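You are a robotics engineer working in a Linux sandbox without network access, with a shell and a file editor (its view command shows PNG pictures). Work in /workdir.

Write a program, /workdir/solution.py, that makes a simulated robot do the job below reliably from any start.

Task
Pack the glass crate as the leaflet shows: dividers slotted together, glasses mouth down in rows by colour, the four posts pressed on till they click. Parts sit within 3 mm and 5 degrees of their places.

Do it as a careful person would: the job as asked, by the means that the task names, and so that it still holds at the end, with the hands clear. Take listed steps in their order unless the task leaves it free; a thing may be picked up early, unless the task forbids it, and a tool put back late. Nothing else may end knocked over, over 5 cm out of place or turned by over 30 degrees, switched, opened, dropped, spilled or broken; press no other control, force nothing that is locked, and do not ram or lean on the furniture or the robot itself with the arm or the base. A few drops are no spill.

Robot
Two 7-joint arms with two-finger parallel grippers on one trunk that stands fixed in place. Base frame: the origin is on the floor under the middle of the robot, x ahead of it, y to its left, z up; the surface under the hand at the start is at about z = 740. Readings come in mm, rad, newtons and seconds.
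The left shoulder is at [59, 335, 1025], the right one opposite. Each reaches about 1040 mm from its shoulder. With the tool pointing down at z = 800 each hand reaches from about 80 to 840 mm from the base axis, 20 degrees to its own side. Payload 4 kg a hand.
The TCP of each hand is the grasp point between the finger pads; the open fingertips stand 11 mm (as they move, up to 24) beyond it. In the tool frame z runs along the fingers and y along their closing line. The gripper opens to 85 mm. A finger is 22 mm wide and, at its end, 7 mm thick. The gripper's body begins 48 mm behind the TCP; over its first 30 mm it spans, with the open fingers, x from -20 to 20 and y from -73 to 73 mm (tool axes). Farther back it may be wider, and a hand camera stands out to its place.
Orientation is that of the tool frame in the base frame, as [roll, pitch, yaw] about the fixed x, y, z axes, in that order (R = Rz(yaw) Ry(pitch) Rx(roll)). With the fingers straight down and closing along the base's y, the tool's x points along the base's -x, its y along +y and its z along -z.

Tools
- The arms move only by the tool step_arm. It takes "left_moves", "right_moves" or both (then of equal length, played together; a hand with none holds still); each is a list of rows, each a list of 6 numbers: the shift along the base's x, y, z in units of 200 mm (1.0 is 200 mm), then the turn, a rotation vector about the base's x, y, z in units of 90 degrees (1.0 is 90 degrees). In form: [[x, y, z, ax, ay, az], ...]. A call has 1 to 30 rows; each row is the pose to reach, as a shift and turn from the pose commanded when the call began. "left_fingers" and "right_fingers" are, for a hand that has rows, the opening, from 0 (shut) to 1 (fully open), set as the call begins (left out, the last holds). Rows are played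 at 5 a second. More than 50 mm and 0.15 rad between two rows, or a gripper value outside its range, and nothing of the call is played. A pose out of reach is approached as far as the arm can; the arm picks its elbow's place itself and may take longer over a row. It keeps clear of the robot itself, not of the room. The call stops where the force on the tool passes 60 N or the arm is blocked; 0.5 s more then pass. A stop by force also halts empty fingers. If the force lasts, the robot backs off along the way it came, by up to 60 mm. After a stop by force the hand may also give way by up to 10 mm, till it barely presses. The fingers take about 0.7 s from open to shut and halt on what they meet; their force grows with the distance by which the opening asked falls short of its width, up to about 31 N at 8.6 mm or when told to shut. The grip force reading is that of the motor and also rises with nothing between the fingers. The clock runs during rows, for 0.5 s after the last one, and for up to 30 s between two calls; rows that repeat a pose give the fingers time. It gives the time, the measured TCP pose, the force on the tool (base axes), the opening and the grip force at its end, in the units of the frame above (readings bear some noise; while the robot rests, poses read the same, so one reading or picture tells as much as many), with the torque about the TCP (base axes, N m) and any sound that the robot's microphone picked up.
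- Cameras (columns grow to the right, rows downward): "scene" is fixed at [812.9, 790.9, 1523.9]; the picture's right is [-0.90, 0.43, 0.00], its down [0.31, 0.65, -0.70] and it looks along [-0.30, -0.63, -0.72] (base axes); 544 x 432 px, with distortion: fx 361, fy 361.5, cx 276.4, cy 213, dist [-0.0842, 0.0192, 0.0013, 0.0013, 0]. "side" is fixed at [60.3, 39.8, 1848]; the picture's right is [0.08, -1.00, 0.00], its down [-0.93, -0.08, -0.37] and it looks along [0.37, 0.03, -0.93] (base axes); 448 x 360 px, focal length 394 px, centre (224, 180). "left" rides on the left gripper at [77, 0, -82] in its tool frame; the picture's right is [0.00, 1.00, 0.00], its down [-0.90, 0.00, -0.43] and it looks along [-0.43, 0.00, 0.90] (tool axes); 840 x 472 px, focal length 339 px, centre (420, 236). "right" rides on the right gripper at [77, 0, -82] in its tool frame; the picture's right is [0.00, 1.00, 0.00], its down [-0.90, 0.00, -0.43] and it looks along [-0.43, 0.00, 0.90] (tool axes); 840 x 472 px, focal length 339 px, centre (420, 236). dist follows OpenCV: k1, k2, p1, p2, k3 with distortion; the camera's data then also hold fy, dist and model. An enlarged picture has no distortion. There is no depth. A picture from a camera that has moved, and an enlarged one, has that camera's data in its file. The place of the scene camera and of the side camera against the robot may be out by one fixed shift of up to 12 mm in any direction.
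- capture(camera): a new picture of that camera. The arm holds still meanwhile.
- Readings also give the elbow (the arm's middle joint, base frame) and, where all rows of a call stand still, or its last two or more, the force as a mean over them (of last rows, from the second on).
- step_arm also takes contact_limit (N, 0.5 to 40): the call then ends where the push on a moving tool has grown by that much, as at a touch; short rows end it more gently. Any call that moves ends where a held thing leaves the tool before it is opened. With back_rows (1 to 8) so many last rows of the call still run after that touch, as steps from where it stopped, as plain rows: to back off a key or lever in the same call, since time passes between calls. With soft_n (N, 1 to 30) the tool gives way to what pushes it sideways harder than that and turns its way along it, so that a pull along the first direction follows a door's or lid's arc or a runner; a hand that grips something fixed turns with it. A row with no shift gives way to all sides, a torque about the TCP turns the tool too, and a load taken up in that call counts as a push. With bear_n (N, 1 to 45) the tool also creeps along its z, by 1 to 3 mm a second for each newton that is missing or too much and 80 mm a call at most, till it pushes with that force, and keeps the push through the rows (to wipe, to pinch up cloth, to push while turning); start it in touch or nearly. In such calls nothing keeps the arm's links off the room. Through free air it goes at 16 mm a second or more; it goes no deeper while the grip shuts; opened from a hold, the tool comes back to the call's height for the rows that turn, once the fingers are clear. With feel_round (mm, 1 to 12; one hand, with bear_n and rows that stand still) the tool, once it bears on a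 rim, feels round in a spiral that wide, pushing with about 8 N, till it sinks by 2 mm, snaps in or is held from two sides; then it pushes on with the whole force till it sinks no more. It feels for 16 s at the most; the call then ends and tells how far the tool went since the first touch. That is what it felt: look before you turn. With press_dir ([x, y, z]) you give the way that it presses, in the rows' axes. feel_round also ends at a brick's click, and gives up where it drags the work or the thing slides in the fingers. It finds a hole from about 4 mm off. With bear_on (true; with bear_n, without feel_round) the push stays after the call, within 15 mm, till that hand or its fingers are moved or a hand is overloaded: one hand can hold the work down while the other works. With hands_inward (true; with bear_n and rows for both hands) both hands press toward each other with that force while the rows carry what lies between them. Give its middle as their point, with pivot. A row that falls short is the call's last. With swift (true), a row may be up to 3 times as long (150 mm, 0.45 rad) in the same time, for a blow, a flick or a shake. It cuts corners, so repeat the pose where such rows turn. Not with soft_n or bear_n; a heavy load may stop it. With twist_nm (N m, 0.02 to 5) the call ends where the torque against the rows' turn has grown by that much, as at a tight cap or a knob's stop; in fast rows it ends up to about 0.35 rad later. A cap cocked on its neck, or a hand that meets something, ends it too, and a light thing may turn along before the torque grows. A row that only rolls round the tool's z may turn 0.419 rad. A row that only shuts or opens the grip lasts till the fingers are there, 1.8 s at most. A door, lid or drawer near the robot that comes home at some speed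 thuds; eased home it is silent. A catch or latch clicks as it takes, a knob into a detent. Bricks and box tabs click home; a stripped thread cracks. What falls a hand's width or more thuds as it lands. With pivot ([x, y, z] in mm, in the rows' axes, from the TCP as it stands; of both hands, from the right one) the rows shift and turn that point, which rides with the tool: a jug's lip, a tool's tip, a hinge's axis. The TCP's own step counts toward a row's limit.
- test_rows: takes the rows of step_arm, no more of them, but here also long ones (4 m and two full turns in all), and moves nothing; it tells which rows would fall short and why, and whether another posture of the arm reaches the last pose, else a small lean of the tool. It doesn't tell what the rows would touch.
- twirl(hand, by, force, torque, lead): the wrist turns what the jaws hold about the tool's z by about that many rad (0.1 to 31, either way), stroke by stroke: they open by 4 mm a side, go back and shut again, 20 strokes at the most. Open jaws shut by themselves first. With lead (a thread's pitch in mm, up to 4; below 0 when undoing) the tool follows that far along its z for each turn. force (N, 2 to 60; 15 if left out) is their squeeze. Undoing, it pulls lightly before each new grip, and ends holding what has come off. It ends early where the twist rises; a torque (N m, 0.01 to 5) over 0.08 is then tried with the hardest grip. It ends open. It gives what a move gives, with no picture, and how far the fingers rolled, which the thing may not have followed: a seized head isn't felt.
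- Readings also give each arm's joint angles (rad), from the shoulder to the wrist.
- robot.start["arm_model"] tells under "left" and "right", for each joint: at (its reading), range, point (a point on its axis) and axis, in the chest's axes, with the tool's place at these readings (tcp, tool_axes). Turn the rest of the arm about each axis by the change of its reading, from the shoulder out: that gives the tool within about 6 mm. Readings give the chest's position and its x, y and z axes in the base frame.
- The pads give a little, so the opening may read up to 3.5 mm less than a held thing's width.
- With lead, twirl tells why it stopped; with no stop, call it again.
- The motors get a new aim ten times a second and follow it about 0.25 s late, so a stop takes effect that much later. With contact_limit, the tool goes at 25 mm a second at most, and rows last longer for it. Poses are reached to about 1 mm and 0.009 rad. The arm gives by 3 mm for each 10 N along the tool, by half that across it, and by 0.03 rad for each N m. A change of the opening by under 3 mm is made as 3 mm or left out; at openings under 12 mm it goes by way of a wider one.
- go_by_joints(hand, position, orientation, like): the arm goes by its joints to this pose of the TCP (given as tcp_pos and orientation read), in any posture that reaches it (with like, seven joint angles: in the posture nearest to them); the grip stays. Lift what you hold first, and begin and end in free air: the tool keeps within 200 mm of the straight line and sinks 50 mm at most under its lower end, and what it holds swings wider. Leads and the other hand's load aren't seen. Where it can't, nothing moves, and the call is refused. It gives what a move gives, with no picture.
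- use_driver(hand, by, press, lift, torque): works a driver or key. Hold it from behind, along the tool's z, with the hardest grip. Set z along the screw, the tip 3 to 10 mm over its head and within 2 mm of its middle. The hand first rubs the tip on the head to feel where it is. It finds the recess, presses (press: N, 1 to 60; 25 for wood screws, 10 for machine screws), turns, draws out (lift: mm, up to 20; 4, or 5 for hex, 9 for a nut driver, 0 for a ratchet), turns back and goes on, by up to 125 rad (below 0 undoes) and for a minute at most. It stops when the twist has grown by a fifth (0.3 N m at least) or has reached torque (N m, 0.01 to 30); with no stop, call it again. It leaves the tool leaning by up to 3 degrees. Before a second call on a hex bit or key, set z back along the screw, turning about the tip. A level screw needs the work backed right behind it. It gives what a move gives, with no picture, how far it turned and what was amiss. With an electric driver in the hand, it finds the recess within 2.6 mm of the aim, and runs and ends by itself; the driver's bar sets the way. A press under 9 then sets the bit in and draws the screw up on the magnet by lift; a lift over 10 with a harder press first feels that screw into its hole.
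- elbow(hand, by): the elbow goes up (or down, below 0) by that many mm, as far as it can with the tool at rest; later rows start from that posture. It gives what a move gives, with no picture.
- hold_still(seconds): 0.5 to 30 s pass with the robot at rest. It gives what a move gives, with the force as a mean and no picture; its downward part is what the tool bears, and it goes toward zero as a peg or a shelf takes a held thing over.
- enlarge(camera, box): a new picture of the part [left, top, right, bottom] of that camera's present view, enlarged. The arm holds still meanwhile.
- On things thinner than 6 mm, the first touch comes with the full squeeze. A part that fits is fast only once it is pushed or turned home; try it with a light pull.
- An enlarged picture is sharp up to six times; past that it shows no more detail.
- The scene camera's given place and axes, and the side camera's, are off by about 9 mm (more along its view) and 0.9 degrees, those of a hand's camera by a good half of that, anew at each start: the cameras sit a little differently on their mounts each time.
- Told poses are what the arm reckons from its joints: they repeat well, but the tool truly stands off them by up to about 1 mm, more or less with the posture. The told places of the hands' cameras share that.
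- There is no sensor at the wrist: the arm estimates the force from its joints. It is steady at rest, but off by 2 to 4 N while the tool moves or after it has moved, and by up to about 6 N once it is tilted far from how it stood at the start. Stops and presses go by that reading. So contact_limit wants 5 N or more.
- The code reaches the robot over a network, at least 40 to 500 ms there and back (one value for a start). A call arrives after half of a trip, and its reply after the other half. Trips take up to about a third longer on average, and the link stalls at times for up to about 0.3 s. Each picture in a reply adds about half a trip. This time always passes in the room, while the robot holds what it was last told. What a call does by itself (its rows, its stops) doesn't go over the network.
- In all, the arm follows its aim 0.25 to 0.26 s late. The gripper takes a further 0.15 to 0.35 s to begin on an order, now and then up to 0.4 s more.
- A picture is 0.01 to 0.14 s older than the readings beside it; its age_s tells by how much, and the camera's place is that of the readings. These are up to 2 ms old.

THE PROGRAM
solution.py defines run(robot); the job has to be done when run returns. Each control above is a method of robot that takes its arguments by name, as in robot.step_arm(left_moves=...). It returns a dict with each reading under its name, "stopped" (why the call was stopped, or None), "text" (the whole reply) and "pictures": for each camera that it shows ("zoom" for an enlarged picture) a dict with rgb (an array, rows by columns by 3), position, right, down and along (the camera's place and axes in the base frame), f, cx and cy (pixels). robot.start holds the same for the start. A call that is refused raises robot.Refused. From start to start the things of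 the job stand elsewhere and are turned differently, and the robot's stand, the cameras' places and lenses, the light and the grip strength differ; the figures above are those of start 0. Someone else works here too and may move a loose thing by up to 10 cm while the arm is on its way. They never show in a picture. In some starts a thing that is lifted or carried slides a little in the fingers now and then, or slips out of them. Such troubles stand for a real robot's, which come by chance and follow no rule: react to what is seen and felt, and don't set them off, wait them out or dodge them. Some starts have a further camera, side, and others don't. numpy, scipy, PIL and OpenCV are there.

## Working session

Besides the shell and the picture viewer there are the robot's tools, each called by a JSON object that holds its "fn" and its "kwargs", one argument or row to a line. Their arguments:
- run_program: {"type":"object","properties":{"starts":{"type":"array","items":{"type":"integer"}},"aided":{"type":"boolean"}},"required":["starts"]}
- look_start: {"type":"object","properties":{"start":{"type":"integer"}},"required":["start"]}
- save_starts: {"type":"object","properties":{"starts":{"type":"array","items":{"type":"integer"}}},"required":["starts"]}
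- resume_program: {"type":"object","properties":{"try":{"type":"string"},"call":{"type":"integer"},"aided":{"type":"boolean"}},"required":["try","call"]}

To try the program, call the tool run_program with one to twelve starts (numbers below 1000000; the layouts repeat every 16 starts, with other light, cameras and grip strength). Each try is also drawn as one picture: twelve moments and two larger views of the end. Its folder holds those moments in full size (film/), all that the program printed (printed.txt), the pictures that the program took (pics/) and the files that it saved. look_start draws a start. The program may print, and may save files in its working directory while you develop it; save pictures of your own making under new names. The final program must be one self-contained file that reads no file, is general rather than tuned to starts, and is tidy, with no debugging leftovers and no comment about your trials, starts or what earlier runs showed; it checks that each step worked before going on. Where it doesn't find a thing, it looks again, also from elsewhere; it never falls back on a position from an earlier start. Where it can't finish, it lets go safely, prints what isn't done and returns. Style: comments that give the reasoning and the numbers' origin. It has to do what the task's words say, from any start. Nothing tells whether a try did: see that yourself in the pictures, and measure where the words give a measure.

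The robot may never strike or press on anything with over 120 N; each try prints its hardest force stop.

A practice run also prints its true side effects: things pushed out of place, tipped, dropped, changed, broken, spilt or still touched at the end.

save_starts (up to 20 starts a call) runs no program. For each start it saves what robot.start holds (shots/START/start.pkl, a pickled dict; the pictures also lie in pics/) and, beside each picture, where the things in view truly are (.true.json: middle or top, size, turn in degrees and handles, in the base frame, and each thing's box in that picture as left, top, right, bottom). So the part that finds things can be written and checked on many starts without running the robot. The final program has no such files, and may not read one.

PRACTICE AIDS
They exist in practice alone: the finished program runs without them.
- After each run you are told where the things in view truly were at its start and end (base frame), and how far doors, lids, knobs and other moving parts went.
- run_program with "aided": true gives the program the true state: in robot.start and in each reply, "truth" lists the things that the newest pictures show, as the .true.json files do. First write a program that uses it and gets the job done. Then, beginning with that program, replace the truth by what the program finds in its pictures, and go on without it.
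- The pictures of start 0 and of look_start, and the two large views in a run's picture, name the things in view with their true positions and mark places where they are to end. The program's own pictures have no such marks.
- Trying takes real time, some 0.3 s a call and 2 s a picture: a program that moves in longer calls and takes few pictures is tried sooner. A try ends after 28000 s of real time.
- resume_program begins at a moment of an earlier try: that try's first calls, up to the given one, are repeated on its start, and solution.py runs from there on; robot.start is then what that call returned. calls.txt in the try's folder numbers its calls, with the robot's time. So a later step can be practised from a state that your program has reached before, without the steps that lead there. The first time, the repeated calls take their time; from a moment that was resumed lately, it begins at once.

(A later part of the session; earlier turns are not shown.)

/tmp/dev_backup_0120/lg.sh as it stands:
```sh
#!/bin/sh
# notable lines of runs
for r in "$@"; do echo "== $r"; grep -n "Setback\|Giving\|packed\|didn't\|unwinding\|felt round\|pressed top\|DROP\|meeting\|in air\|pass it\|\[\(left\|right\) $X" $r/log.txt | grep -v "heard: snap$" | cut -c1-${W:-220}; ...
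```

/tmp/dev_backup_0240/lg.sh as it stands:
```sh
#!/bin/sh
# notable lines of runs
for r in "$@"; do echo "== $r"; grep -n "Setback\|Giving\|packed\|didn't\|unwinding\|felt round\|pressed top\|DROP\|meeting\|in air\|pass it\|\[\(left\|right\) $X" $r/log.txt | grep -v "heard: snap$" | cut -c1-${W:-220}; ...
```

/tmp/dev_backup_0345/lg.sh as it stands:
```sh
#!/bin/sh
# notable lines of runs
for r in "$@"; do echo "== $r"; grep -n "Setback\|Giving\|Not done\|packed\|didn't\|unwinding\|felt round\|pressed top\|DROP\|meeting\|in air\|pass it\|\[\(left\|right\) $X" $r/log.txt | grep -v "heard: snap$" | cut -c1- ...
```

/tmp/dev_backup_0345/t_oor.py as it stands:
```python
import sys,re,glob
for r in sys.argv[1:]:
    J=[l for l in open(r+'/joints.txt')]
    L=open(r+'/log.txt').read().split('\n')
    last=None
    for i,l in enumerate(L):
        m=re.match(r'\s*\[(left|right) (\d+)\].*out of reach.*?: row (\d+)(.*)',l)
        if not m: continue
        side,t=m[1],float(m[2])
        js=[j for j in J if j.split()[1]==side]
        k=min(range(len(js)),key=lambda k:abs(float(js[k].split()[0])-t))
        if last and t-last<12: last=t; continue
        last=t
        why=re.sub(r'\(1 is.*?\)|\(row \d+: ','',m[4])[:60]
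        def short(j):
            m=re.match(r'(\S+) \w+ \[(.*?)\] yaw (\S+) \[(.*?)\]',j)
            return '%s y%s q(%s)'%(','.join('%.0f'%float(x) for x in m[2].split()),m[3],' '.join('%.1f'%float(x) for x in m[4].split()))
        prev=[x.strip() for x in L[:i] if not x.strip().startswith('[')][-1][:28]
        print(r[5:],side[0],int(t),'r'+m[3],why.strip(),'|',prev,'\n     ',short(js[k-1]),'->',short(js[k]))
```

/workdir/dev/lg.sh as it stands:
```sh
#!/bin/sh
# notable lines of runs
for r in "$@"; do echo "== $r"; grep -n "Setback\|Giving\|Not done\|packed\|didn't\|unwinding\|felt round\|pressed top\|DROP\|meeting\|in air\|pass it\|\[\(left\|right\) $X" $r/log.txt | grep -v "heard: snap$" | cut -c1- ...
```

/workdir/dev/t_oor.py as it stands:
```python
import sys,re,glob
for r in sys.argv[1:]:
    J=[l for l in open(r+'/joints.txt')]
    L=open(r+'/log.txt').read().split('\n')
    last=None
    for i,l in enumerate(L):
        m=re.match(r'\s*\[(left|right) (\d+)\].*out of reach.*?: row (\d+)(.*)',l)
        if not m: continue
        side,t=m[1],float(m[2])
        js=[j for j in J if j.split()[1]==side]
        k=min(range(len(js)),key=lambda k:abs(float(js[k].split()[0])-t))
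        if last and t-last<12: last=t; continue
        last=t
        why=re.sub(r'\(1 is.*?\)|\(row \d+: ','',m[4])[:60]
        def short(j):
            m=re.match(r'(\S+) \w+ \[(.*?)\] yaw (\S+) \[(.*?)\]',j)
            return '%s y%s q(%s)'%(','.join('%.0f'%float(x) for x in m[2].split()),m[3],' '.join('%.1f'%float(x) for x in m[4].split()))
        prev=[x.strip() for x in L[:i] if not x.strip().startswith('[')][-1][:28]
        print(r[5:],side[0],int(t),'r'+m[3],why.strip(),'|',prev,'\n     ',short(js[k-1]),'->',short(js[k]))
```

```bash
cd /workdir; X=zzz W=170 sh dev/lg.sh runs/022_*; python3 dev/t_oor.py runs/022_* | cut -c1-200 | head -30
```

```text
== runs/022_start64
186:   pressed top left 1.0 [-0.38  0.04  0.73] [ 0.6 -0.9 23.6]
205:   pressed top right 1.0 [-0.26  0.76  0.63] [ 2.2  0.9 19.4]
216:   felt round -1.3731215953231413 [-1.  -2.7  4.9]
224:Setback: the red post isn't where it was.
254:The crate is packed.
snaps 4
== runs/022_start65
26:Setback: the white divider slipped out of the fingers.
92:chose green glass [ 260. -292.  773.] right pass it to the other hand yaw -168 lean 29 w 52+16 cost 3.62 [10  0 14] t 407.8
95:Setback: the fingers didn't close on the green glass.
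108:Setback: the green glass slipped out of the fingers.
151:Setback: the orange glass slipped out of the fingers.
229:   felt round -0.36159127555436044 [0.1 1.3 1.4]
243:   felt round 0.18190330207721672 [-1.3  0.9  1.9]
261:   pressed top left 1.0 [0.3  0.01 0.23] [ 0.   0.2 17.6]
290:The crate is packed.
snaps 4
== runs/022_start66
183:   pressed top left 1.0 [-0.54 -0.74  0.8 ] [ 0.  -2.  20.5]
226:   felt round -1.804248090765327 [-0.1 -2.9 -0.5]
240:The crate is packed.
snaps 4
== runs/022_start67
181:   felt round -0.427801247932166 [ 0.2 -0.1  2.2]
190:unwinding left [-0.812, 0.503, -0.59, 2.173, -1.299, 0.257, -1.044]
203:   pressed top left 1.0 [0.2  0.16 0.81] [ 0.9  1.  20.4]
217:   felt round -0.2651870584674043 [2.6 0.9 0.7]
226:unwinding left [-0.133, 0.421, 0.295, 2.204, -1.536, 0.639, -0.894]
239:   pressed top right 1.0 [0.42 0.15 0.51] [-0.8 -0.4 16.6]
251:The crate is packed.
snaps 4
== runs/022_start68
74:Setback: the green glass isn't where it was.
190:   felt round -1.0431262291217536 [-0.6  1.6  0.5]
207:   felt round -0.22586366468328833 [-0.9 -0.3  1.4]
223:   felt round 2.3947015353320467 [0.7 0.2 6.9]
227:   pressed top right 1.0 [0.49 0.08 1.39] [ 0.2  0.4 22.5]
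246:   pressed top left 1.0 [-0.92  0.17  0.19] [-0.2  0.7 19.4]
258:The crate is packed.
snaps 4
== runs/022_start69
64:Setback: the green glass isn't where it was.
197:   felt round -1.866475876370373 [0.6 2.2 2.4]
218:   pressed top left 1.0 [-0.34  0.03  0.55] [-0.2  0.9 22.1]
235:   felt round 1.6518978517843834 [ 0.8 -1.4  7.3]
239:   pressed top right 1.0 [-0.23  0.94  0.65] [ 0.6 -2.1 -1. ]
258:   pressed top right 1.0 [-0.04 -0.26  0.75] [ 1.  -1.6 18.2]
270:The crate is packed.
snaps 4
== runs/022_start71
75:Setback: the fingers didn't close on the green glass.
194:   felt round 2.0938276785630023 [ 1.3 -1.2  9.1]
198:   pressed top left 16.0 [0.14 0.26 0.99] [-2.5 -1.1 23. ]
219:   pressed top right 17.0 [-0.41  0.03  0.79] [-2.9 -1.5 32.6]
233:   felt round -2.121873968793807 [ 0.3 -2.8  2.6]
263:The crate is packed.
snaps 4
== runs/022_start78
181:   felt round -0.3400224893006225 [-0.1 -1.1  0.5]
186:Setback: the fingers met something on their way to the red post.
209:   pressed top left 1.0 [-0.05 -0.13  0.57] [-0.2 -0.9 19. ]
244:   pressed top right 1.0 [ 0.06 -0.58  1.17] [ 2.3  0.8 17. ]
256:The crate is packed.
snaps 4
== runs/022_start87
94:Setback: the orange glass isn't where it was.
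156:Setback: the blue glass slipped out of the fingers.
163:Setback: no blue glass was found that can be taken.
169:Setback: no blue glass was found that can be taken.
175:Setback: no blue glass was found that can be taken.
181:Setback: no blue glass was found that can be taken.
190:Setback: no blue glass was found that can be taken.
191:Giving up: a step failed 6 times over.
192:Not done: blue glass not packed, red post not packed, red post not packed, red post not packed, red post not packed.
snaps 0
== runs/022_start94
84:Setback: the green glass isn't where it was.
123:chose orange glass [ 894. -104.  763.] right pass it to the other hand yaw 68 lean 36 w 53+14 cost 4.75 [ 0.  0. 24.] t 538.6
126:Setback: the fingers didn't close on the orange glass.
128:Setback: the right arm didn't get there (out of reach).
150:Setback: the blue glass slipped out of the fingers.
158:Setback: the right arm didn't get there (out of reach).
184:chose blue glass [ 689. -199.  772.] right pass it to the other hand yaw -180 lean 0 w 53+14 cost 3.32 [ 0.  0. 24.] t 873.4
188:   meeting 1.07 [429.47 164.15 967.52] [ 0.    0.97 -0.26] [427.2  221.9  962.68] [ 0.13 -0.96 -0.24]
190:   in air [-0.52 -1.11 -0.58] 2.7859766847326273 0.93
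228:   felt round -0.3187648022601479 [-0.1  1.2  0.7]
246:   pressed top left 1.0 [ 0.64 -0.38  0.91] [ 0.6  2.9 17.8]
260:   felt round -1.0389712225514813 [-0.4  0.7  0.9]
281:   pressed top right 1.0 [-0.41  0.2   0.51] [ 0.6  0.7 18.8]
293:The crate is packed.
snaps 4
022_start64 r 525 r1  | elbow [ 152. -446. 1419.] [  
      342,-316,900 y-60 q(-0.8 0.4 -0.9 2.1 0.2 0.8 1.9) -> 342,-316,899 y-60 q(-0.6 0.3 -0.6 2.1 0.0 0.8 2.1)
022_start65 r 802 r1  | elbow [  42. -604. 1344.] [  
      266,-388,900 y-75 q(-1.6 0.7 -1.5 2.2 0.5 1.0 1.6) -> 266,-388,900 y-75 q(-1.1 0.3 -0.6 2.2 -0.1 0.9 2.4)
022_start69 r 511 r1  | elbow [ 177. -472. 1403.] [  
      342,-274,900 y-60 q(-0.8 0.5 -1.1 2.1 0.3 0.9 1.6) -> 342,-274,900 y-60 q(-0.5 0.3 -0.6 2.1 0.0 0.8 2.0)
022_start87 r 984 r1  | elbow [ 279. -408. 1376.] [  
      494,-225,928 y-105 q(-0.3 0.6 -0.8 1.7 0.5 1.1 0.6) -> 494,-224,929 y-105 q(-0.0 0.5 -0.4 1.7 0.2 1.0 0.9)
022_start94 r 564 r6 joint 4 at its end ; short by 4.0 mm and 0.122 rad) | Setback: the fingers didn't  
      882,-107,900 y71 q(0.3 1.1 0.1 0.8 -0.0 0.7 -2.2) -> 891,-104,906 y100 q(0.3 1.3 0.1 0.0 0.0 1.3 -1.7)
022_start94 r 747 r4 joint 4 at its end ; short by 32.0 mm and 0.105 rad) | outlook glass [ 689. -317.]  
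      685,-284,929 y-82 q(-0.1 0.9 -0.4 0.9 0.3 1.4 1.5) -> 755,-222,929 y-98 q(0.1 1.3 -0.3 0.0 0.3 1.8 1.3)
```

```bash
cd /workdir; sed -n 140,192p runs/022_start87/log.txt | cut -c1-200; echo; sed -n 80,125p runs/022_start65/log.txt | cut -c1-200
```

```text
   crate [ 0.01 -0.22 -0.06 -0.17] 0.98
   check [-1.63  0.06  0.64] 0.6 deg 0.83
chose blue glass [ 587. -241.  781.] right pack it yaw 150 lean 20 w 46+18 cost 1.54 [ 0.  0. 42.] t 546.1
   refind [-0.38 -0.08  0.08] 0.87
   gripped 46.8 [-0.29 -0.53 -0.02] [ 1.1 -0.9  0.9]
   place yaw 220 cost 0.84
   held [ 0.68  0.38 -0.41] tilt -0.0 0.87 w 46.8
   crate [-0.38  0.14  0.19  0.49] 0.88
   aimed [-0.85  0.15 46.04]
   lowered [-0.45  0.25  1.24] [ 0.  -1.7  1.9]
   crate [ 0.07  0.17 -0.07  0.06] 0.83
   check [ 1.64 -0.3   0.71] 0.3 deg 0.82
chose blue glass [ 487. -253.  781.] right pack it yaw -120 lean 10 w 46+18 cost 1.25 [ 0.  0. 42.] t 582.5
   refind [0.26 0.25 0.02] 0.77
   gripped 46.8 [-0.34 -0.41  0.23] [ 1.5 -1.   2.6]
      [right 598] stopped in row 5 (right hand): the held thing left the tool; the commanded pose is now the measured one
Setback: the blue glass slipped out of the fingers.
      [right 600] heard: thud
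outlook glass [ 570. -230.] 0 missing ['blue']
outlook glass [613.  84.] 8 missing ['blue']
outlook glass [450. 350.] 0 missing ['blue']
outlook glass [ 485. -256.] 0 missing ['blue']
outlook glass [ 674. -139.] 3 missing ['blue']
Setback: no blue glass was found that can be taken.
outlook glass [ 570. -230.] 0 missing ['blue']
outlook glass [613.  84.] 6 missing ['blue']
outlook glass [450. 350.] 0 missing ['blue']
outlook glass [ 485. -256.] 0 missing ['blue']
outlook glass [ 674. -139.] 2 missing ['blue']
Setback: no blue glass was found that can be taken.
outlook glass [ 570. -230.] 0 missing ['blue']
outlook glass [613.  84.] 7 missing ['blue']
outlook glass [450. 350.] 0 missing ['blue']
outlook glass [ 485. -256.] 0 missing ['blue']
outlook glass [ 674. -139.] 2 missing ['blue']
Setback: no blue glass was found that can be taken.
outlook glass [ 570. -230.] 0 missing ['blue']
outlook glass [613.  84.] 8 missing ['blue']
outlook glass [450. 350.] 0 missing ['blue']
outlook glass [ 485. -256.] 0 missing ['blue']
outlook glass [ 674. -139.] 3 missing ['blue']
Setback: no blue glass was found that can be taken.
outlook glass [ 570. -230.] 0 missing ['blue']
outlook glass [613.  84.] 8 missing ['blue']
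outlook glass [450. 350.] 0 missing ['blue']
outlook glass [ 485. -256.] 0 missing ['blue']
   elbow [ 279. -408. 1376.] [ 237. -291. 1404.] -573.8074092598185
      [right 984] right hand out of reach, approached as far as the arm can: row 1
      -> [ 251. -342. 1400.]
outlook glass [ 674. -139.] 3 missing ['blue']
Setback: no blue glass was found that can be taken.
Giving up: a step failed 6 times over.
Not done: blue glass not packed, red post not packed, red post not packed, red post not packed, red post not packed.

   crate [ 0.23  0.08 -0.02  0.73] 0.88
   check [ 0.05 -0.3   0.68] 0.3 deg 0.79
chose green glass [ 363. -467.  781.] right pack it yaw 75 lean 0 w 46+18 cost 0.57 [ 0.  0. 42.] t 367.3
   refind [-0.37 -1.63 -0.1 ] 0.72
   gripped 45.6 [ 0.18 -0.23  0.31] [-0.5  0.   2.9]
   place yaw 209 cost 0.17
   held [ 0.03  0.44 -0.33] tilt -0.8 0.71 w 45.6
   crate [-0.04 -0.07 -0.09  0.6 ] 0.92
   aimed [ 0.74  0.19 45.11]
   lowered [0.54 0.79 1.61] [ 2.2 -1.8  2.1]
   crate [-0.14  0.01  0.09  0.59] 0.9
   check [-0.64  0.57  0.67] 0.1 deg 0.84
chose green glass [ 260. -292.  773.] right pass it to the other hand yaw -168 lean 29 w 52+16 cost 3.62 [10  0 14] t 407.8
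   refind [ 0.59 -1.9   0.09] 0.45
   gripped 46.4 [ 0.84 -0.23  0.48] [1.6 1.3 4.5]
Setback: the fingers didn't close on the green glass.
   found green glass [ 264. -294.  781.] lean 0 z [ 0. -0.  1.] 0.75
   found orange glass [ 379. -277.  781.] lean 0 z [-0. -0.  1.] 0.73
   found blue glass [ 263. -380.  781.] lean 0 z [0. 0. 1.] 0.69
   found blue glass [ 363. -381.  781.] lean 0 z [-0.  0.  1.] 0.65
   found orange glass [ 588. -272.  773.] lean 0 z [-0. -0.  1.] 0.8
   found blue glass [ 462. -468.  781.] lean 0 z [0. 0. 1.] 0.72
outlook glass [ 570. -230.] 8 missing ['orange']
   found orange glass [ 257. -469.  774.] lean 2 z [0.02 0.03 1.  ] 0.66
chose green glass [ 264. -294.  781.] right pack it yaw -45 lean 20 w 46+18 cost 6.24 [ 0.  0. 42.] t 451.2
   refind [0.06 0.91 0.07] 0.88
   gripped 46.0 [ 0.18  0.39 -0.17] [ 3.2 -0.5  0.3]
      [right 480] stopped in row 5 (right hand): the held thing left the tool; the commanded pose is now the measured one
Setback: the green glass slipped out of the fingers.
   found green glass [ 269. -300.  781.] lean 0 z [0. 0. 1.] 0.78
   found orange glass [ 379. -278.  781.] lean 0 z [ 0. -0.  1.] 0.74
   found blue glass [ 263. -380.  781.] lean 0 z [0. 0. 1.] 0.69
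   found blue glass [ 363. -381.  781.] lean 0 z [0. 0. 1.] 0.66
   found orange glass [ 263. -468.  781.] lean 0 z [0. 0. 1.] 0.65
   found blue glass [ 462. -468.  781.] lean 0 z [0. 0. 1.] 0.75
   found orange glass [ 588. -272.  773.] lean 0 z [-0. -0.  1.] 0.71
outlook glass [ 570. -230.] 8 missing []
chose green glass [ 269. -300.  781.] right pack it yaw 75 lean 20 w 46+18 cost 6.04 [ 0.  0. 42.] t 509.9
   refind [-0.97 -0.06  0.03] 0.91
   gripped 46.0 [0.22 0.24 0.35] [ 1.  -0.4  6.1]
   place yaw 134 cost 0.95
   held [-0.16  0.51 -0.29] tilt -0.5 0.85 w 46.0
   crate [ 0.28 -0.26 -0.12  0.04] 0.92
   aimed [-0.18 -0.05 45.22]
   lowered [-0.48 -0.45  1.12] [2.8 0.2 2.8]
   crate [-0.06  0.22  0.01 -0.18] 0.91
```

```bash
cd /workdir; sed -n 75,192p runs/022_start94/log.txt | cut -c1-200; cat dev/slips.py | head -40
```

```text
   place yaw 214 cost 0.16
   held [ 0.44  0.12 -0.67] tilt -0.7 0.81 w 46.0
   crate [-0.63 -0.76 -0.03  0.17] 0.85
   aimed [-0.03  0.39 45.25]
   lowered [-0.03  0.29  1.15] [0.4 0.5 2.5]
   crate [ 0.27  0.3  -0.04  0.63] 0.88
   check [ 0.32 -0.47  0.44] 0.1 deg 0.79
chose green glass [ 340. -260.  781.] right pack it yaw -60 lean 10 w 46+18 cost 1.27 [ 0.  0. 42.] t 367.7
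   refind [ 8.32 -5.8   0.01] 0.18
Setback: the green glass isn't where it was.
   found orange glass [ 440. -260.  781.] lean 0 z [ 0. -0.  1.] 0.76
   found blue glass [ 440. -347.  781.] lean 0 z [-0. -0.  1.] 0.72
   found green glass [ 370. -277.  781.] lean 0 z [ 0. -0.  1.] 0.7
   found blue glass [ 362. -346.  781.] lean 0 z [0. 0. 1.] 0.68
   found orange glass [ 680. -188.  773.] lean 0 z [-0. -0.  1.] 0.8
   found blue glass [ 688. -316.  773.] lean 0 z [0. 0. 1.] 0.75
outlook glass [ 570. -230.] 7 missing ['orange']
   found orange glass [ 894. -104.  763.] lean 132 z [ 0.65  0.37 -0.66] 0.49
chose green glass [ 370. -277.  781.] right pack it yaw 60 lean 0 w 46+18 cost 1.33 [ 0.  0. 42.] t 408.0
   refind [-0.32 -0.36 -0.05] 0.74
   gripped 47.2 [-0.01  0.62 -0.2 ] [0.5 1.5 1.6]
   place yaw 214 cost 0.86
   held [-0.24  0.11 -0.49] tilt -0.6 0.81 w 47.2
   crate [-0.34 -0.38  0.04  0.2 ] 0.8
   aimed [-0.03  0.25 44.38]
   lowered [0.67 1.05 0.78] [-1.8  0.   7.3]
   crate [ 0.22  0.06 -0.03  0.46] 0.88
   check [-0.79  0.16  0.7 ] 0.1 deg 0.69
chose orange glass [ 440. -260.  781.] right pack it yaw -165 lean 0 w 46+18 cost 0.49 [ 0.  0. 42.] t 459.9
   refind [ 0.39 -0.08 -0.2 ] 0.75
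   gripped 45.6 [0.06 0.41 0.07] [-0.4  0.7  0.7]
   place yaw 244 cost 0.36
   held [ 0.1   0.19 -0.88] tilt -0.7 0.8 w 45.6
   crate [-0.19  0.34  0.05  0.43] 0.89
   aimed [ 0.04 -0.2  44.79]
   lowered [ 0.04 -0.3   1.19] [0.5 0.  1.9]
   crate [-0.05  0.12  0.03  0.31] 0.92
   check [ 0.31 -0.49  0.45] 0.1 deg 0.75
chose orange glass [ 680. -188.  773.] right pack it yaw -165 lean 0 w 46+18 cost 0.22 [ 0.  0. 42.] t 499.6
   refind [ 0.66 -0.18  0.06] 0.72
   gripped 46.4 [-0.47  0.08  0.13] [-0.6  1.2  2.1]
   place yaw 229 cost 0.06
   held [-0.13  0.22 -0.45] tilt -0.5 0.74 w 46.4
   crate [-0.27 -0.25 -0.08  0.12] 0.88
   aimed [-0.05 -0.7  44.9 ]
   lowered [-0.25 -0.2   0.8 ] [0.2 1.  3.1]
   crate [0.67 0.26 0.05 0.74] 0.89
   check [ 0.02 -0.79  0.45] 0.1 deg 0.76
chose orange glass [ 894. -104.  763.] right pass it to the other hand yaw 68 lean 36 w 53+14 cost 4.75 [ 0.  0. 24.] t 538.6
   refind [5.56 1.45 0.02] 0.39
   gripped 4.0 [ 0.28 -0.42  0.67] [-1.6 -1.4  1.4]
Setback: the fingers didn't close on the orange glass.
      [right 564] right hand out of reach, approached as far as the arm can: row 6 (row 6: joint 4 at its end (1 is at the shoulder); short by 4.0 mm and 0.122 rad)
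Setback: the right arm didn't get there (out of reach).
   found blue glass [ 688. -316.  773.] lean 0 z [0. 0. 1.] 0.74
   found blue glass [ 440. -347.  781.] lean 0 z [ 0. -0.  1.] 0.65
   found blue glass [ 362. -347.  781.] lean 0 z [0. 0. 1.] 0.61
outlook glass [ 570. -230.] 4 missing ['orange']
   found orange glass [ 336. -436.  773.] lean 0 z [0. 0. 1.] 0.55
chose orange glass [ 336. -436.  773.] right pack it yaw -90 lean 10 w 46+18 cost 1.18 [ 0.  0. 42.] t 582.2
   refind [3.98 0.95 7.98] 0.86
   refind [3.94 0.41 8.  ] 0.87
   refind [4.12 0.48 7.95] 0.87
   gripped 47.2 [-0.58 -0.15  0.1 ] [0.7 1.4 2.1]
   place yaw 244 cost 0.43
   held [ 0.21  0.2  -0.34] tilt -0.4 0.69 w 47.2
   crate [-0.27 -0.59 -0.07  0.2 ] 0.87
   aimed [ 0.34 -0.41 44.91]
   lowered [0.44 0.49 0.81] [-2.1 -1.1  7.4]
   crate [0.15 0.19 0.04 0.75] 0.89
   check [0.16 0.58 0.71] 0.1 deg 0.82
chose blue glass [ 688. -316.  773.] right pack it yaw -180 lean 0 w 46+18 cost 0.85 [ 0.  0. 42.] t 642.0
   refind [ 0.57 -0.37  0.03] 0.57
   gripped 46.8 [ 0.21 -0.08  0.02] [-0.6 -0.2  1.2]
      [right 659] stopped in row 5 (right hand): the held thing left the tool; the commanded pose is now the measured one
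Setback: the blue glass slipped out of the fingers.
   found blue glass [ 440. -347.  781.] lean 0 z [ 0. -0.  1.] 0.68
   found blue glass [ 362. -347.  781.] lean 0 z [0. 0. 1.] 0.62
outlook glass [ 570. -230.] 2 missing ['blue']
outlook glass [489. -28.] 6 missing ['blue']
outlook glass [450. 350.] 0 missing ['blue']
outlook glass [ 689. -317.] 0 missing ['blue']
      [right 747] right hand out of reach, approached as far as the arm can: row 4 (row 4: joint 4 at its end (1 is at the shoulder); short by 32.0 mm and 0.105 rad)
Setback: the right arm didn't get there (out of reach).
   found blue glass [ 440. -347.  781.] lean 0 z [ 0. -0.  1.] 0.65
   found blue glass [ 362. -347.  781.] lean 0 z [0. 0. 1.] 0.6
outlook glass [ 570. -230.] 2 missing ['blue']
outlook glass [489. -28.] 6 missing ['blue']
   found blue glass [ 689. -199.  772.] lean 180 z [ 0.  0. -1.] 0.91
chose blue glass [ 440. -347.  781.] right pack it yaw -180 lean 0 w 46+18 cost 0.88 [ 0.  0. 42.] t 781.1
   refind [ 0.15 -0.17 -0.12] 0.72
   gripped 47.2 [ 0.22  0.23 -0.12] [ 1.2 -0.6  0.4]
   place yaw 229 cost 0.79
   held [ 0.06  0.38 -0.5 ] tilt -0.7 0.77 w 47.2
   crate [-0.24  0.49  0.01  0.12] 0.88
   aimed [ 0.18 -0.02 45.3 ]
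   lowered [0.58 0.58 0.8 ] [-0.1 -0.3  7.7]
   crate [ 0.02 -0.04 -0.03  0.75] 0.87
   check [-0.27 -0.01  0.33] 0.4 deg 0.83
chose blue glass [ 362. -347.  781.] right pack it yaw 45 lean 0 w 46+18 cost 0.93 [ 0.  0. 42.] t 825.2
   refind [-0.65 -0.09 -0.08] 0.76
   gripped 47.2 [-0.29  0.07  0.44] [-0.7  1.2 -0.4]
   place yaw 214 cost 0.19
   held [ 0.05  0.3  -0.53] tilt -0.5 0.77 w 47.2
   crate [-0.34 -0.3   0.1  -0.08] 0.87
   aimed [-0.36  0.12 44.58]
   lowered [-0.06 -0.08  0.98] [-1.  -0.3  6.8]
   crate [-0.24  0.05 -0.03 -0.05] 0.87
   check [-0.08 -0.8   0.5 ] 0.2 deg 0.7
chose blue glass [ 689. -199.  772.] right pass it to the other hand yaw -180 lean 0 w 53+14 cost 3.32 [ 0.  0. 24.] t 873.4
   refind [-1.39  0.89  0.3 ] 0.69
   gripped 53.2 [-0.49  0.23  0.84] [-0.9  1.   1.8]
   held [ 0.13  0.01 -0.59] tilt 0.2 0.61 w 52.8
   meeting 1.07 [429.47 164.15 967.52] [ 0.    0.97 -0.26] [427.2  221.9  962.68] [ 0.13 -0.96 -0.24]
   held [ 0.54  0.55 -0.32] tilt -1.2 0.69 w 52.8
   in air [-0.52 -1.11 -0.58] 2.7859766847326273 0.93
   gripped 46.8 [0.44 0.93 0.99] [3.9 2.  1.5]
   place yaw 229 cost 2.34
# for each slip: the pose before and after, and the truth of that kind of part in the next picture
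import sys,glob,pickle,re,numpy as np
for r in sys.argv[1:]:
    L=open(r+'/log.txt').read().splitlines()
    D=None
    for i,l in enumerate(L):
        m=re.search(r'\[(left|right) (\d+)\].*held thing left',l)
        if not m: continue
        D=D or [(f,pickle.load(open(f,'rb'))) for f in sorted(glob.glob(r+'/w*.pkl'))]
        t=float(m.group(2)); ch=[x for x in L[:i] if x.startswith('chose')][-1]
        print(r,l.strip()[:60],'|',ch[:60])
        J=[x for x in open(r+'/joints.txt') if abs(float(x.split()[0])-t+1)<3.5 and x.split()[1]==m.group(1)]
        print('    ',[(x.split()[0],x.split(']')[0].split()[-1],x.split()[-1]) for x in J])
        name=' '.join(ch.split()[1:3]).replace('red post','post')
        before=[d for f,d in D if d['time']<t-0.6][-1]; after=[(f,d) for f,d in D if d['time']>=t-0.6][:4]
        B=[(t['centre'],t['yaw'],t['tilt']) for t in before['truth'] if name in t['name']]
        print('     before',B)
        for f,d in after[:2]: print('     ',f[-16:],[(t['centre'],t['yaw'],t['tilt']) for t in d['truth'] if name in t['name'] and (t['centre'],t['yaw'],t['tilt']) not in B])
```

```bash
cd /workdir; cat dev/p4_parts.py | sed -n 1,376p
```

```text
# ---------------------------------------------------------------------------
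# The parts: their shapes, and finding them
#
# A part's own z is up when it is packed, and its origin the middle of its foot.
# The measures were taken from close pictures.
# ---------------------------------------------------------------------------
TRAY = TABLE + 8.0          # the floor of both trays
RED = 33.0                  # hue: posts measure 45 and more, the pink tray and orange glasses up to 27
TABLE_HUE = np.array([13.0, 16.0])          # grey is near (0, 0)
HUES = {"green": (-22.0, 24.0), "orange": (20.0, 31.0), "blue": (-12.0, -17.0)}
DIVIDER_LENGTH, DIVIDER_THICKNESS, DIVIDER_HEIGHT = 188.0, 4.0, 36.0
GLASS_MOUTH, GLASS_BASE, GLASS_RIM_AT, GLASS_HEIGHT = 27.0, 21.2, 64.5, 66.0    # radii, heights
POST_RADIUS, POST_BODY, PIN_RADIUS, POST_HEIGHT = 11.0, 33.0, 4.9, 41.0


def cone_outline(eye, low, high, count):
    """The outline of a cone about z between two (height, radius) rings, as seen from `eye`:
    its two sides, and each ring where a face that is seen meets one that isn't."""
    slope = (high[1] - low[1]) / (high[0] - low[0])
    facing = (low[1] + slope * (eye[2] - low[0])) / max(np.hypot(eye[0], eye[1]), 1e-6)
    half = np.degrees(np.arccos(np.clip(facing, -1, 1)))     # of the mantle that is seen
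    parts = []
    for angle in bearing(eye) + np.array([-half, half]):
        out = heading(angle)
        side = line(low[1] * out + low[0] * UP, high[1] * out + high[0] * UP, count + 2, -out)[1:-1]
        side[:, 1] *= abs(facing) < 1
        parts.append(side)
    angles = np.linspace(0, 360, 2 * count, endpoint=False)
    on_seen_mantle = np.abs(wrapped(angles - bearing(eye))) < half
    for (height, radius), end_seen, inward in ((low, eye[2] < low[0], 1), (high, eye[2] > high[0], -1)):
        ring = arc(height * UP, radius, angles, 1.0)
        ring[:, 2, 2] = inward
        ring[:, 1] *= (on_seen_mantle != end_seen)[:, None]
        parts.append(ring)
    return np.concatenate(parts)


def unsigned(edges):
    return edges * np.array([1.0, 1.0, 0.0])[:, None]


def glass_base_shape(eye):
    """The thick base shows as a strongly coloured disc, whatever lies behind it."""
    return arc(GLASS_RIM_AT * UP, GLASS_BASE, np.arange(0, 360, 7.5))


def glass_shape(eye):
    """The outline. From above the whole base shows, with its inner face; from below the whole mouth."""
    outline = unsigned(cone_outline(eye, (0.0, GLASS_MOUTH), (GLASS_RIM_AT, GLASS_BASE), 16)[:-32])
    base, inner = glass_base_shape(eye), arc(58.0 * UP, 18.25, np.arange(0, 360, 15))
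    if eye[2] < GLASS_HEIGHT:
        base[base[:, 0, :2] @ eye[:2] < 0, 1] = inner[:, 1] = 0
    if eye[2] < 0:
        outline[-32:] = arc(0 * UP, GLASS_MOUTH, np.linspace(0, 360, 32, endpoint=False))
    return np.concatenate([base, inner, outline])


def post_shape(eye):
    """The body and the pin on top of it, whose last mm is bevelled."""
    body = cone_outline(eye, (0.0, POST_RADIUS), (POST_BODY, POST_RADIUS), 12)
    pin = cone_outline(eye, (POST_BODY, PIN_RADIUS), (POST_HEIGHT - 1.0, PIN_RADIUS), 6)
    for edges, radius, low, high in ((pin, POST_RADIUS, 0.0, POST_BODY), (body, PIN_RADIUS, POST_BODY, POST_HEIGHT)):
        # Where one lies before or behind the other there is red on both sides.
        ray = edges[:, None, 0] + unit(eye - edges[:, None, 0]) * np.arange(-44.0, 45.0)[:, None]
        inside = (np.hypot(ray[..., 0], ray[..., 1]) < radius) & (ray[..., 2] > low) & (ray[..., 2] < high)
        edges[inside.any(axis=1), 1] = 0
    return np.concatenate([body, pin])


def post_top_shape(eye):
    """From above, the top's whole rim shows too, and tells how far off the post is."""
    return np.concatenate([post_shape(eye), arc(POST_BODY * UP, POST_RADIUS, bearing(eye) + np.arange(-100, 101, 8)),
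                           arc(POST_HEIGHT * UP, PIN_RADIUS - 1.0, np.arange(0, 360, 30))])


def divider_shape(eye):
    """The outline, and the edge between face and long side where that side is well in view."""
    x, y, z = DIVIDER_LENGTH / 2, DIVIDER_THICKNESS / 2, DIVIDER_HEIGHT
    near = np.copysign(y, eye[1])
    upper, lower = (z, 0.0) if eye[2] > z / 2 else (0.0, z)
    over = abs(eye[2] - z / 2) - z / 2              # above 0 a long side is seen
    face = np.concatenate([line((4 - x, near, lower), (x - 4, near, lower), 20)]
                          + [line((end, rim, 4), (end, rim, z - 4), 6)
                             for end in (-x, x) for rim in [-near if eye[0] / end > 1 else near]])
    face[:, 1] *= abs(eye[1]) > 0.08 * np.linalg.norm(eye)
    side = np.concatenate([line((2 - x, near, upper), (x - 2, near, upper), 40)]
                          + [line((end, -1, upper), (end, 1, upper), 6) for end in (-x, x)])
    side[:, 1] *= over > 0.7 * abs(eye[1])
    rim = -near if over > 0 else near
    return np.concatenate([line((2 - x, rim, upper), (x - 2, rim, upper), 40), side, face])


def slot_shape(eye):
    """The sides of the two slots, which reach halfway down from a white divider's top."""
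    near = np.copysign(DIVIDER_THICKNESS / 2, eye[1])
    return np.concatenate([line((x + side, near, 20), (x + side, near, 32), 5)
                           for x in (-GUIDE_AT, GUIDE_AT) for side in (-2.3, 2.3)])


class Part:
    """A divider, glass or post: what it is, and its origin and axes in some frame."""

    def __init__(self, kind, colour, origin, axes):
        self.kind, self.colour = kind, colour
        self.origin, self.axes = np.array(origin, float), axes
        self.share = 0.0

    def at(self, point):
        return self.origin + np.asarray(point, float) @ self.axes.T

    def moved(self, origin, axes=None):
        return Part(self.kind, self.colour, origin, self.axes if axes is None else axes)

    @property
    def name(self):
        return f"{self.colour} {self.kind}"

    @property
    def middle(self):
        return self.at(UP * {"divider": DIVIDER_HEIGHT, "glass": GLASS_HEIGHT, "post": POST_BODY}[self.kind] / 2)

    @property
    def lean(self):
        return angle_between(self.axes[:, 2], UP)

    def edges(self, view, shape=None):
        shape = shape or {"divider": divider_shape, "glass": glass_shape, "post": post_shape}[self.kind]
        return placed(shape((view.eye - self.origin) @ self.axes), self.axes, self.origin)

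    def skin(self):
        """Points of its surface, some 6 mm apart, to keep a hand clear of."""
        if self.kind == "divider":
            return self.at(box_corners(np.linspace(-94, 94, 32), (-2, 2), np.linspace(0, DIVIDER_HEIGHT, 5)))
        if self.kind == "glass":
            rings = [(h, np.interp(h, (0, GLASS_RIM_AT), (GLASS_MOUTH, GLASS_BASE))) for h in (0, 22, 44, 55, 66)] + [(66, 11)]
        else:
            rings = [(h, POST_RADIUS) for h in (0, 8, 16, 24, 32)] + [(0, 5), (41, PIN_RADIUS)]
        return self.at(np.concatenate([arc(h * UP, r, np.arange(0, 360, 20))[:, 0] for h, r in rings]))

    def within(self, origin, axes):
        """The same part, told in the frame that has this origin and these axes."""
        return self.moved((self.origin - origin) @ axes, axes.T @ self.axes)

    def out_of(self, origin, axes):
        return self.moved(origin + axes @ self.origin, axes @ self.axes)

    def sought(self, view, shifts, turns, frame=np.eye(3), shape=None, channel="lab"):
        """The best of these shifts and turns, for a start too far off for `fitted`."""
        best = (-1.0, self)
        for turn in turns:
            turned = self.nudged(np.r_[0, 0, 0, turn], frame)
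            edges = turned.edges(view, shape)
            scores = view.score_shifts(unsigned(edges) if channel == "lab" else edges, channel, shifts @ frame.T)
            if scores.max() > best[0]:
                best = (scores.max(), turned.moved(turned.origin + frame @ shifts[scores.argmax()]))
        return best[1]

    def nudged(self, numbers, frame):
        """Shifted, and turned about its middle, by six numbers in the axes of `frame`."""
        turn = turned_by(frame @ numbers[3:])
        return self.moved(self.middle + frame @ numbers[:3] + turn @ (self.origin - self.middle), turn @ self.axes)

    def fitted(self, views, spread, frame=np.eye(3), shape=None, reaches=(4, 3, 2, 2)):
        """The part moved onto the pictures' edges; its `share` tells how well it lies on them."""
        numbers, share = fit_edges(views, lambda x, view: unsigned(self.nudged(x, frame).edges(view, shape)),
                                   np.zeros(6), spread, reaches=reaches)
        part = self.nudged(numbers, frame)
        part.share = share
        return part


def lying_axes(angle):
    """Of a post on its side, with its pin toward this angle."""
    return turn_z(angle) @ turn_y(90.0)


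def peaks(score, floor, spacing):
    """The indices of the local highs of a map that are above `floor`, best first."""
    highs = cv2.dilate(score, cv2.getStructuringElement(cv2.MORPH_ELLIPSE, (2 * spacing + 1,) * 2))
    found = np.argwhere((score >= highs) & (score > floor))
    return [tuple(i) for i in found[np.argsort(-score[tuple(found.T)])]]


def median_at(views, points, channel):
    """The median colour at these points over the pictures that show them."""
    seen = np.concatenate([pick(view.channel(channel), uv)[:, 0][view.sees(uv)]
                           for view in views for uv in [view.project(points)]])
    return np.median(seen, axis=0) if len(seen) else np.zeros(seen.shape[1])


def glass_colour(views, glass):
    """By the picture with the strongest hue, as glare whitens the base."""
    points = glass.at(arc(GLASS_HEIGHT * UP, 13.0, np.arange(0, 360, 30))[:, 0])
    hue = max((median_at([view], points, "hue") for view in views), key=np.linalg.norm)
    name = min(HUES, key=lambda n: np.linalg.norm(hue - HUES[n]))
    return name if np.linalg.norm(hue - HUES[name]) < 0.7 * np.linalg.norm(HUES[name]) else None


def on_best_floor(views, glass):
    """The glass fitted on the table and on a tray, whichever is better. A lower one looks
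    the same farther along the line of sight."""
    top = glass.at([GLASS_RIM_AT * UP])
    ray = sum((view.sees(view.project(top)) + 0.01) * unit(top[0] - view.eye) for view in views)
    return max((glass.moved(glass.origin + ray * (foot - glass.origin[2]) / ray[2])
                .fitted(views, (3, 3, 0.1, 0.01, 0.01, 0.01), reaches=(5, 3, 2, 2)) for foot in (TABLE, TRAY)),
               key=lambda fit: fit.share)


def find_glasses(views, centre, span, feet=(TABLE, TRAY)):
    """Upturned glasses by the ring of their base, which is a circle in a level plan."""
    step, angles = 1.5, np.radians(np.arange(0, 360, 15))
    ring = np.stack([np.cos(angles), np.sin(angles)], axis=1)
    candidates = []
    for foot in feet:
        points = plan_points(centre, 0.0, span + 25, step, foot + GLASS_RIM_AT)
        total, count = 0.0, 0.0
        for view in views:
            uv = view.project(points)
            plan, seen = cv2.GaussianBlur(pick(view.channel("lab"), uv), (0, 0), 0.7), view.sees(uv)
            dx, dy = np.gradient(plan, axis=(0, 1))
            for c, s in ring[:len(ring) // 2].astype(np.float32):
                # An edge along the ring counts for it, one across it against.
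                rise = np.linalg.norm(c * dx + s * dy, axis=-1) - np.linalg.norm(c * dy - s * dx, axis=-1)
                rise = np.where(seen, rise / (np.abs(rise) + 1.5), 0)
                for way in (1, -1):
                    shift = tuple(np.round(-way * GLASS_BASE / step * np.array([c, s])).astype(int))
                    total = total + np.roll(rise, shift, (0, 1))
                    count = count + np.roll(seen, shift, (0, 1))
        inner = (slice(16, -16),) * 2
        score = (total / np.maximum(count + 0.15 * len(ring), len(ring)))[inner].astype(np.float32)
        candidates += [(score[i], points[inner][i] - GLASS_RIM_AT * UP) for i in peaks(score, 0.45, 8)[:30]]
    glasses = []
    for score, origin in sorted(candidates, key=lambda c: -c[0]):
        if all(apart(origin, other.origin) > 44 for other in glasses):
            glass = Part("glass", None, origin, np.eye(3))
            glass = glass.fitted(views, (3, 3, 2, 0.01, 0.01, 0.01), shape=glass_base_shape, reaches=(3, 2))
            glass.colour = glass_colour(views, glass)
            if glass.colour and glass.share > 0.6:
                glass = on_best_floor(views, glass)
                glass.score = score  #D
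                # A mouth, seen from one side only, can pass for a base; it has no outline.
                if glass.share > 0.36:
                    glasses.append(glass)
    return glasses


class Tray:
    """The pink tray that the dividers stand on, as the rectangle round what is pink."""

    def __init__(self, views, centre, span):
        points = plan_points(centre, 0.0, span, 2.0, TRAY + 2)
        pink = share_of_views(views, points, lambda hue: (hue[..., 0] > hue[..., 1] + 7) & (hue[..., 0] < RED))
        pink = (pink > 0.5).astype(np.uint8)
        for step, size in ((cv2.MORPH_OPEN, 3), (cv2.MORPH_CLOSE, 9), (cv2.MORPH_OPEN, 15)):
            pink = cv2.morphologyEx(pink, step, np.ones((size, size)))
        patches, labels, sizes, _ = cv2.connectedComponentsWithStats(pink)
        if patches < 2:
            raise Setback("the dividers' tray wasn't found")
        patch = points[labels == 1 + sizes[1:, cv2.CC_STAT_AREA].argmax()]
        middle, size, yaw = cv2.minAreaRect(patch[:, :2].astype(np.float32))
        self.origin, self.axes = np.r_[middle, TRAY], turn_z(wrapped(yaw, 90))
        self.half = np.array(size if abs(wrapped(yaw, 180)) < 45 else size[::-1]) / 2

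    def floor_at(self, place):
        inside = np.abs((place - self.origin) @ self.axes)[:2] < self.half
        return TRAY if inside.all() else TABLE

    def skin(self):
        """Its rim, 6 mm over its floor, and the leaflet's stand, which leans away behind it."""
        x, y = self.half - 1.5
        rim = [box_corners((-x, x), np.arange(-y, y, 5), [6]), box_corners(np.arange(-x, x, 5), (-y, y), [6])]
        leaflet = [box_corners([x + 0.3 * z], np.arange(-y - 100, y + 100, 20), [z]) for z in range(20, 260, 20)]
        return self.origin + np.concatenate(rim + leaflet) @ self.axes.T


def share_of_views(views, points, test, least=1):
    """For each point, the share of the pictures that show it, counted as no fewer than `least`,
    whose hue there passes the test."""
    passed, count = 0.0, 0.0
    for view in views:
        uv = view.project(points)
        passed, count = passed + view.sees(uv) * test(pick(view.channel("hue"), uv)), count + view.sees(uv)
    return (passed / np.maximum(count, least)).astype(np.float32)


def divider_colour(views, divider):
    """White is over 1.2 times as light as the picture's median, and black under 0.9 times even
    in glare; the middle one of the pictures counts."""
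    face = divider.at(box_corners(np.arange(-60, 61, 8), [0], (12, 20, 28)))
    lightness = [median_at([view], face, "lab")[0] / np.median(view.channel("lab")[view.clear > 0, 0])
                 for view in views if view.sees(view.project(face)).mean() > 0.3]
    divider.light = lightness  #D
    return "black" if np.median(lightness or [0]) < 1.0 else "white"


def find_dividers(views, centre, span, yaws, floor_at):
    """Upright dividers. From any side a divider is a band that is less red than the tray or
    table before its foot and beyond its top; a shadow is as red as they are."""
    step, candidates = 1.5, []
    for yaw, foot in itertools.product(yaws, (TABLE, TRAY)):
        across = heading(yaw + 90)
        points = plan_points(centre, yaw, span + 95, (4 * step, step), foot)
        total, count = 0.0, 0.0
        for view in views:
            toward = np.sign((view.eye - points) @ across)[..., None] * across
            uvs = [view.project(points + offset) for offset in
                   (14 * UP, 33 * UP, DIVIDER_HEIGHT * UP - 5.5 * toward, 5.5 * toward)]
            low, high, beyond, before = (pick(view.channel("lab"), uv)[..., 1] for uv in uvs)
            seen = view.sees(uvs[2]) & view.sees(uvs[3])
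            contrast = np.minimum(before - low, beyond - high) / np.maximum(np.maximum(before, beyond), 10)
            total, count = total + seen * np.clip(contrast, -0.1, 0.5), count + seen
        score = cv2.blur((total / np.maximum(count, 1.5)).astype(np.float32), (1, int(DIVIDER_LENGTH / step / 4)),
                         borderType=cv2.BORDER_CONSTANT)
        candidates += [(score[i], points[i], yaw) for i in peaks(score, 0.25, 6)[:8] if floor_at(points[i]) == foot]
    dividers = []
    for score, origin, yaw in sorted(candidates, key=lambda c: -c[0]):
        if all(abs((origin - other.origin) @ other.axes[:, 1]) > 20 or apart(origin, other.origin) > 190 for other in dividers):
            divider = Part("divider", None, origin, turn_z(yaw))
            divider = divider.fitted(views, (4, 1.5, 0.5, 0.01, 0.01, 1.5), divider.axes)
            divider.colour = divider_colour(views, divider)
            divider.score = score  #D
            dividers.append(divider)
    return [divider for divider in dividers if divider.share > 0.45]


def post_gap(a, b):
    """The distance between the axes of two posts' bodies; at 22 mm they touch side to side."""
    along = np.linspace(POST_RADIUS - 2, POST_BODY - POST_RADIUS + 2, 5)[:, None] * UP
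    return np.linalg.norm(a.at(along)[:, None] - b.at(along), axis=-1).min()


def post_scores(views, post, shifts=np.zeros((1, 3))):
    """Edges of hue tell a post from shadows and rims; edges of any kind hold where glare pales it."""
    return np.mean([view.score_shifts(edges, channel, shifts) for view in views for outline in [post.edges(view)]
                    for edges, channel in ((outline, "hue"), (unsigned(outline), "lab"))], axis=0)


def settled_post(views, post):
    """The post fitted on its floor, with the pin at the end where it fits better."""
    if post.lean < 45:
        return post.fitted(views, (2, 2, 0.5, 0.01, 0.01, 0.01), reaches=(3, 2))
    ends = []
    for way in (post, post.nudged(np.array([0, 0, 0, 0, 0, 180.0]), np.eye(3))):
        shifts = grid((1, 1), (1, 1), (8, 1)) @ way.axes.T * [1, 1, 0]
        way = way.moved(way.origin + shifts[post_scores(views, way, shifts).argmax()])
        ends.append(way.fitted(views, (2, 2, 0.5, 0.5, 0.5, 8), reaches=(3, 2, 2)))
    return max(ends, key=lambda end: end.share + post_scores(views, end)[0])


def find_posts(views, centre, span, floor_at):
    """Posts, lying or standing. Only places near something red can hold one."""
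    points = plan_points(centre, 0.0, span, 2.0, TRAY + POST_RADIUS - 2)
    red = cv2.blur(share_of_views(views, points, lambda hue: hue[..., 0] > RED), (7, 7)) > 0.28
    patches, labels = cv2.connectedComponents(cv2.dilate(red.astype(np.uint8), np.ones((5, 5))))
    candidates = []
    for patch in range(1, patches):
        places = points[labels == patch]
        places[:, 2] = [floor_at(place) for place in places]
        middle = places.mean(axis=0)
        poses = [Part("post", "red", middle, np.eye(3))]
        poses += [Part("post", "red", middle + POST_RADIUS * UP - POST_BODY / 2 * heading(a), lying_axes(a))
                  for a in np.arange(0, 360, 12)]
        for pose in poses:
            scores = post_scores(views, pose, places - middle)
            for i in np.argsort(-scores)[:len(places) // 40]:
                candidates.append((scores[i], pose.moved(pose.origin + places[i] - middle)))
    tried = []
    for score, post in sorted(candidates, key=lambda c: -c[0]):
        if score > 0.35 and all(post_gap(post, other) > 18 for other in tried):
            post = settled_post(views, post)
            post.score = post_scores(views, post)[0]  #D
            tried.append(post)
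    # Posts score 0.6 and more, red print on the leaflet up to 0.45.
    return [post for post in tried if post_scores(views, post)[0] > 0.52]
```

```bash
cd /workdir; cat dev/show.py; cat dev/dbg.py; sed -n 55,70p runs/022_start65/log.txt | cut -c1-160; ls runs/022_start65/w*look_from* | head -40 | tr '\n' ' '
```

```text
# show.py run t0 t1 [name] : lists pictures between two times, with truth of things named so
import sys,glob,pickle
r,t0,t1=sys.argv[1],float(sys.argv[2]),float(sys.argv[3]); name=sys.argv[4] if sys.argv[4:] else None
for f in sorted(glob.glob(r+'/w*.pkl')):
    d=pickle.load(open(f,'rb'))
    if t0<=d['time']<=t1: print(f.split('/')[-1],d['side'][0],d['time'],d['tcp'].round(),*[(t['centre'],t['yaw'],t['tilt']) for t in d['truth'] or [] if name and name in t['name']])


# ===== development only =====
import pickle as _pk, sys as _sys
np.set_printoptions(precision=2, suppress=True, linewidth=200)
_N = [0]
_TR = {}
def _dump(hand, view, truth, tag):
    _pk.dump(dict(png=cv2.imencode('.png', view.rgb)[1], f=view.focus, c=view.middle, tcp=view.tcp, axes=view.axes, opening=view.opening,
                  side=hand.side, mount=hand.mount.copy(), truth=truth, tag=tag, time=hand.reply['time_s'], yaw=hand.yaw, lean=hand.lean, held=hand.held and dict(vars(hand.held))), open('w%03d_%s.pkl' % (_N[0], tag), 'wb'))
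    view.number = _N[0]
    _N[0] += 1
def _look(self):
    r = self.robot.capture(camera=self.side)
    view = View(r['pictures'][self.side], self.tcp, self.axes, self.opening, self.mount).veil_fingers()
    f = _sys._getframe(1)
    while f.f_code.co_name in ('look_from', '<listcomp>', 'look_at', 'more_views'): f = f.f_back
    if r.get('truth'): _TR['now'] = r['truth']
    _dump(self, view, r.get('truth'), f.f_code.co_name)
    return view
Hand.look = _look
_LOG = open('log.txt', 'w')
_print = print
def print(*a, **k):
    _print(*a, **k, file=_LOG, flush=True)
_read = Hand.read
_JL = open('joints.txt', 'w')
def _read2(self, reply):
    t = reply.get('text', '')
    lines = [l for l in t.splitlines() if not l.startswith(('left_', 'right_', 'chest', 'time_s', 'left joints', 'right joints'))]
    lines = [l.replace('the force on the tool changed by as much as was asked; the commanded pose now lies on the row\'s line, as far along as the tool got', 'touch') for l in lines]
    lines = [l for l in lines if not l.endswith('touch')]
    if lines and reply is not self.robot.start:
        print('      [%s %.0f] %s' % (self.side, reply['time_s'], ' / '.join(lines)[:300]))
    try:
        return _read(self, reply)
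    finally:
        _print(reply['time_s'], self.side, self.tcp, 'yaw %.0f' % self.yaw, np.array(reply[self.side + '_joint angles']), np.array(reply[self.side + '_elbow']), self.force, self.opening, file=_JL, flush=True)
Hand.read = _read2
   place yaw 89 cost 0.53
   held [-0.37 -0.07  0.16] tilt -0.2 1.0 w 4.0
   crate [ 0.03  0.18 -0.16 -0.16] 0.89
   aimed [ 0.19 -0.24 44.06]
   lowered [-0.11  0.16 -0.04] [-0.9  0.8  0. ]
   crate [-0.29  0.03  0.15 -0.09] 0.95
   check [ 0.9  -0.09  0.61] 0.9 deg 0.87
   found green glass [ 492. -382.  781.] lean 0 z [0. 0. 1.] 0.71
   found blue glass [ 462. -468.  781.] lean 0 z [ 0. -0.  1.] 0.71
   found orange glass [ 589. -272.  773.] lean 0 z [-0. -0.  1.] 0.68
   found green glass [ 363. -467.  781.] lean 0 z [0. 0. 1.] 0.64
   found orange glass [ 380. -276.  781.] lean 0 z [ 0. -0.  1.] 0.61
   found blue glass [ 363. -380.  781.] lean 0 z [ 0. -0.  1.] 0.59
outlook glass [ 570. -230.] 10 missing ['blue', 'green', 'orange']
   found green glass [ 260. -292.  773.] lean 159 z [ 0.34  0.07 -0.94] 0.57
   found blue glass [ 263. -379.  781.] lean 0 z [0. 0. 1.] 0.52ls: cannot access 'runs/022_start65/w*look_from*': No such file or directory
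```

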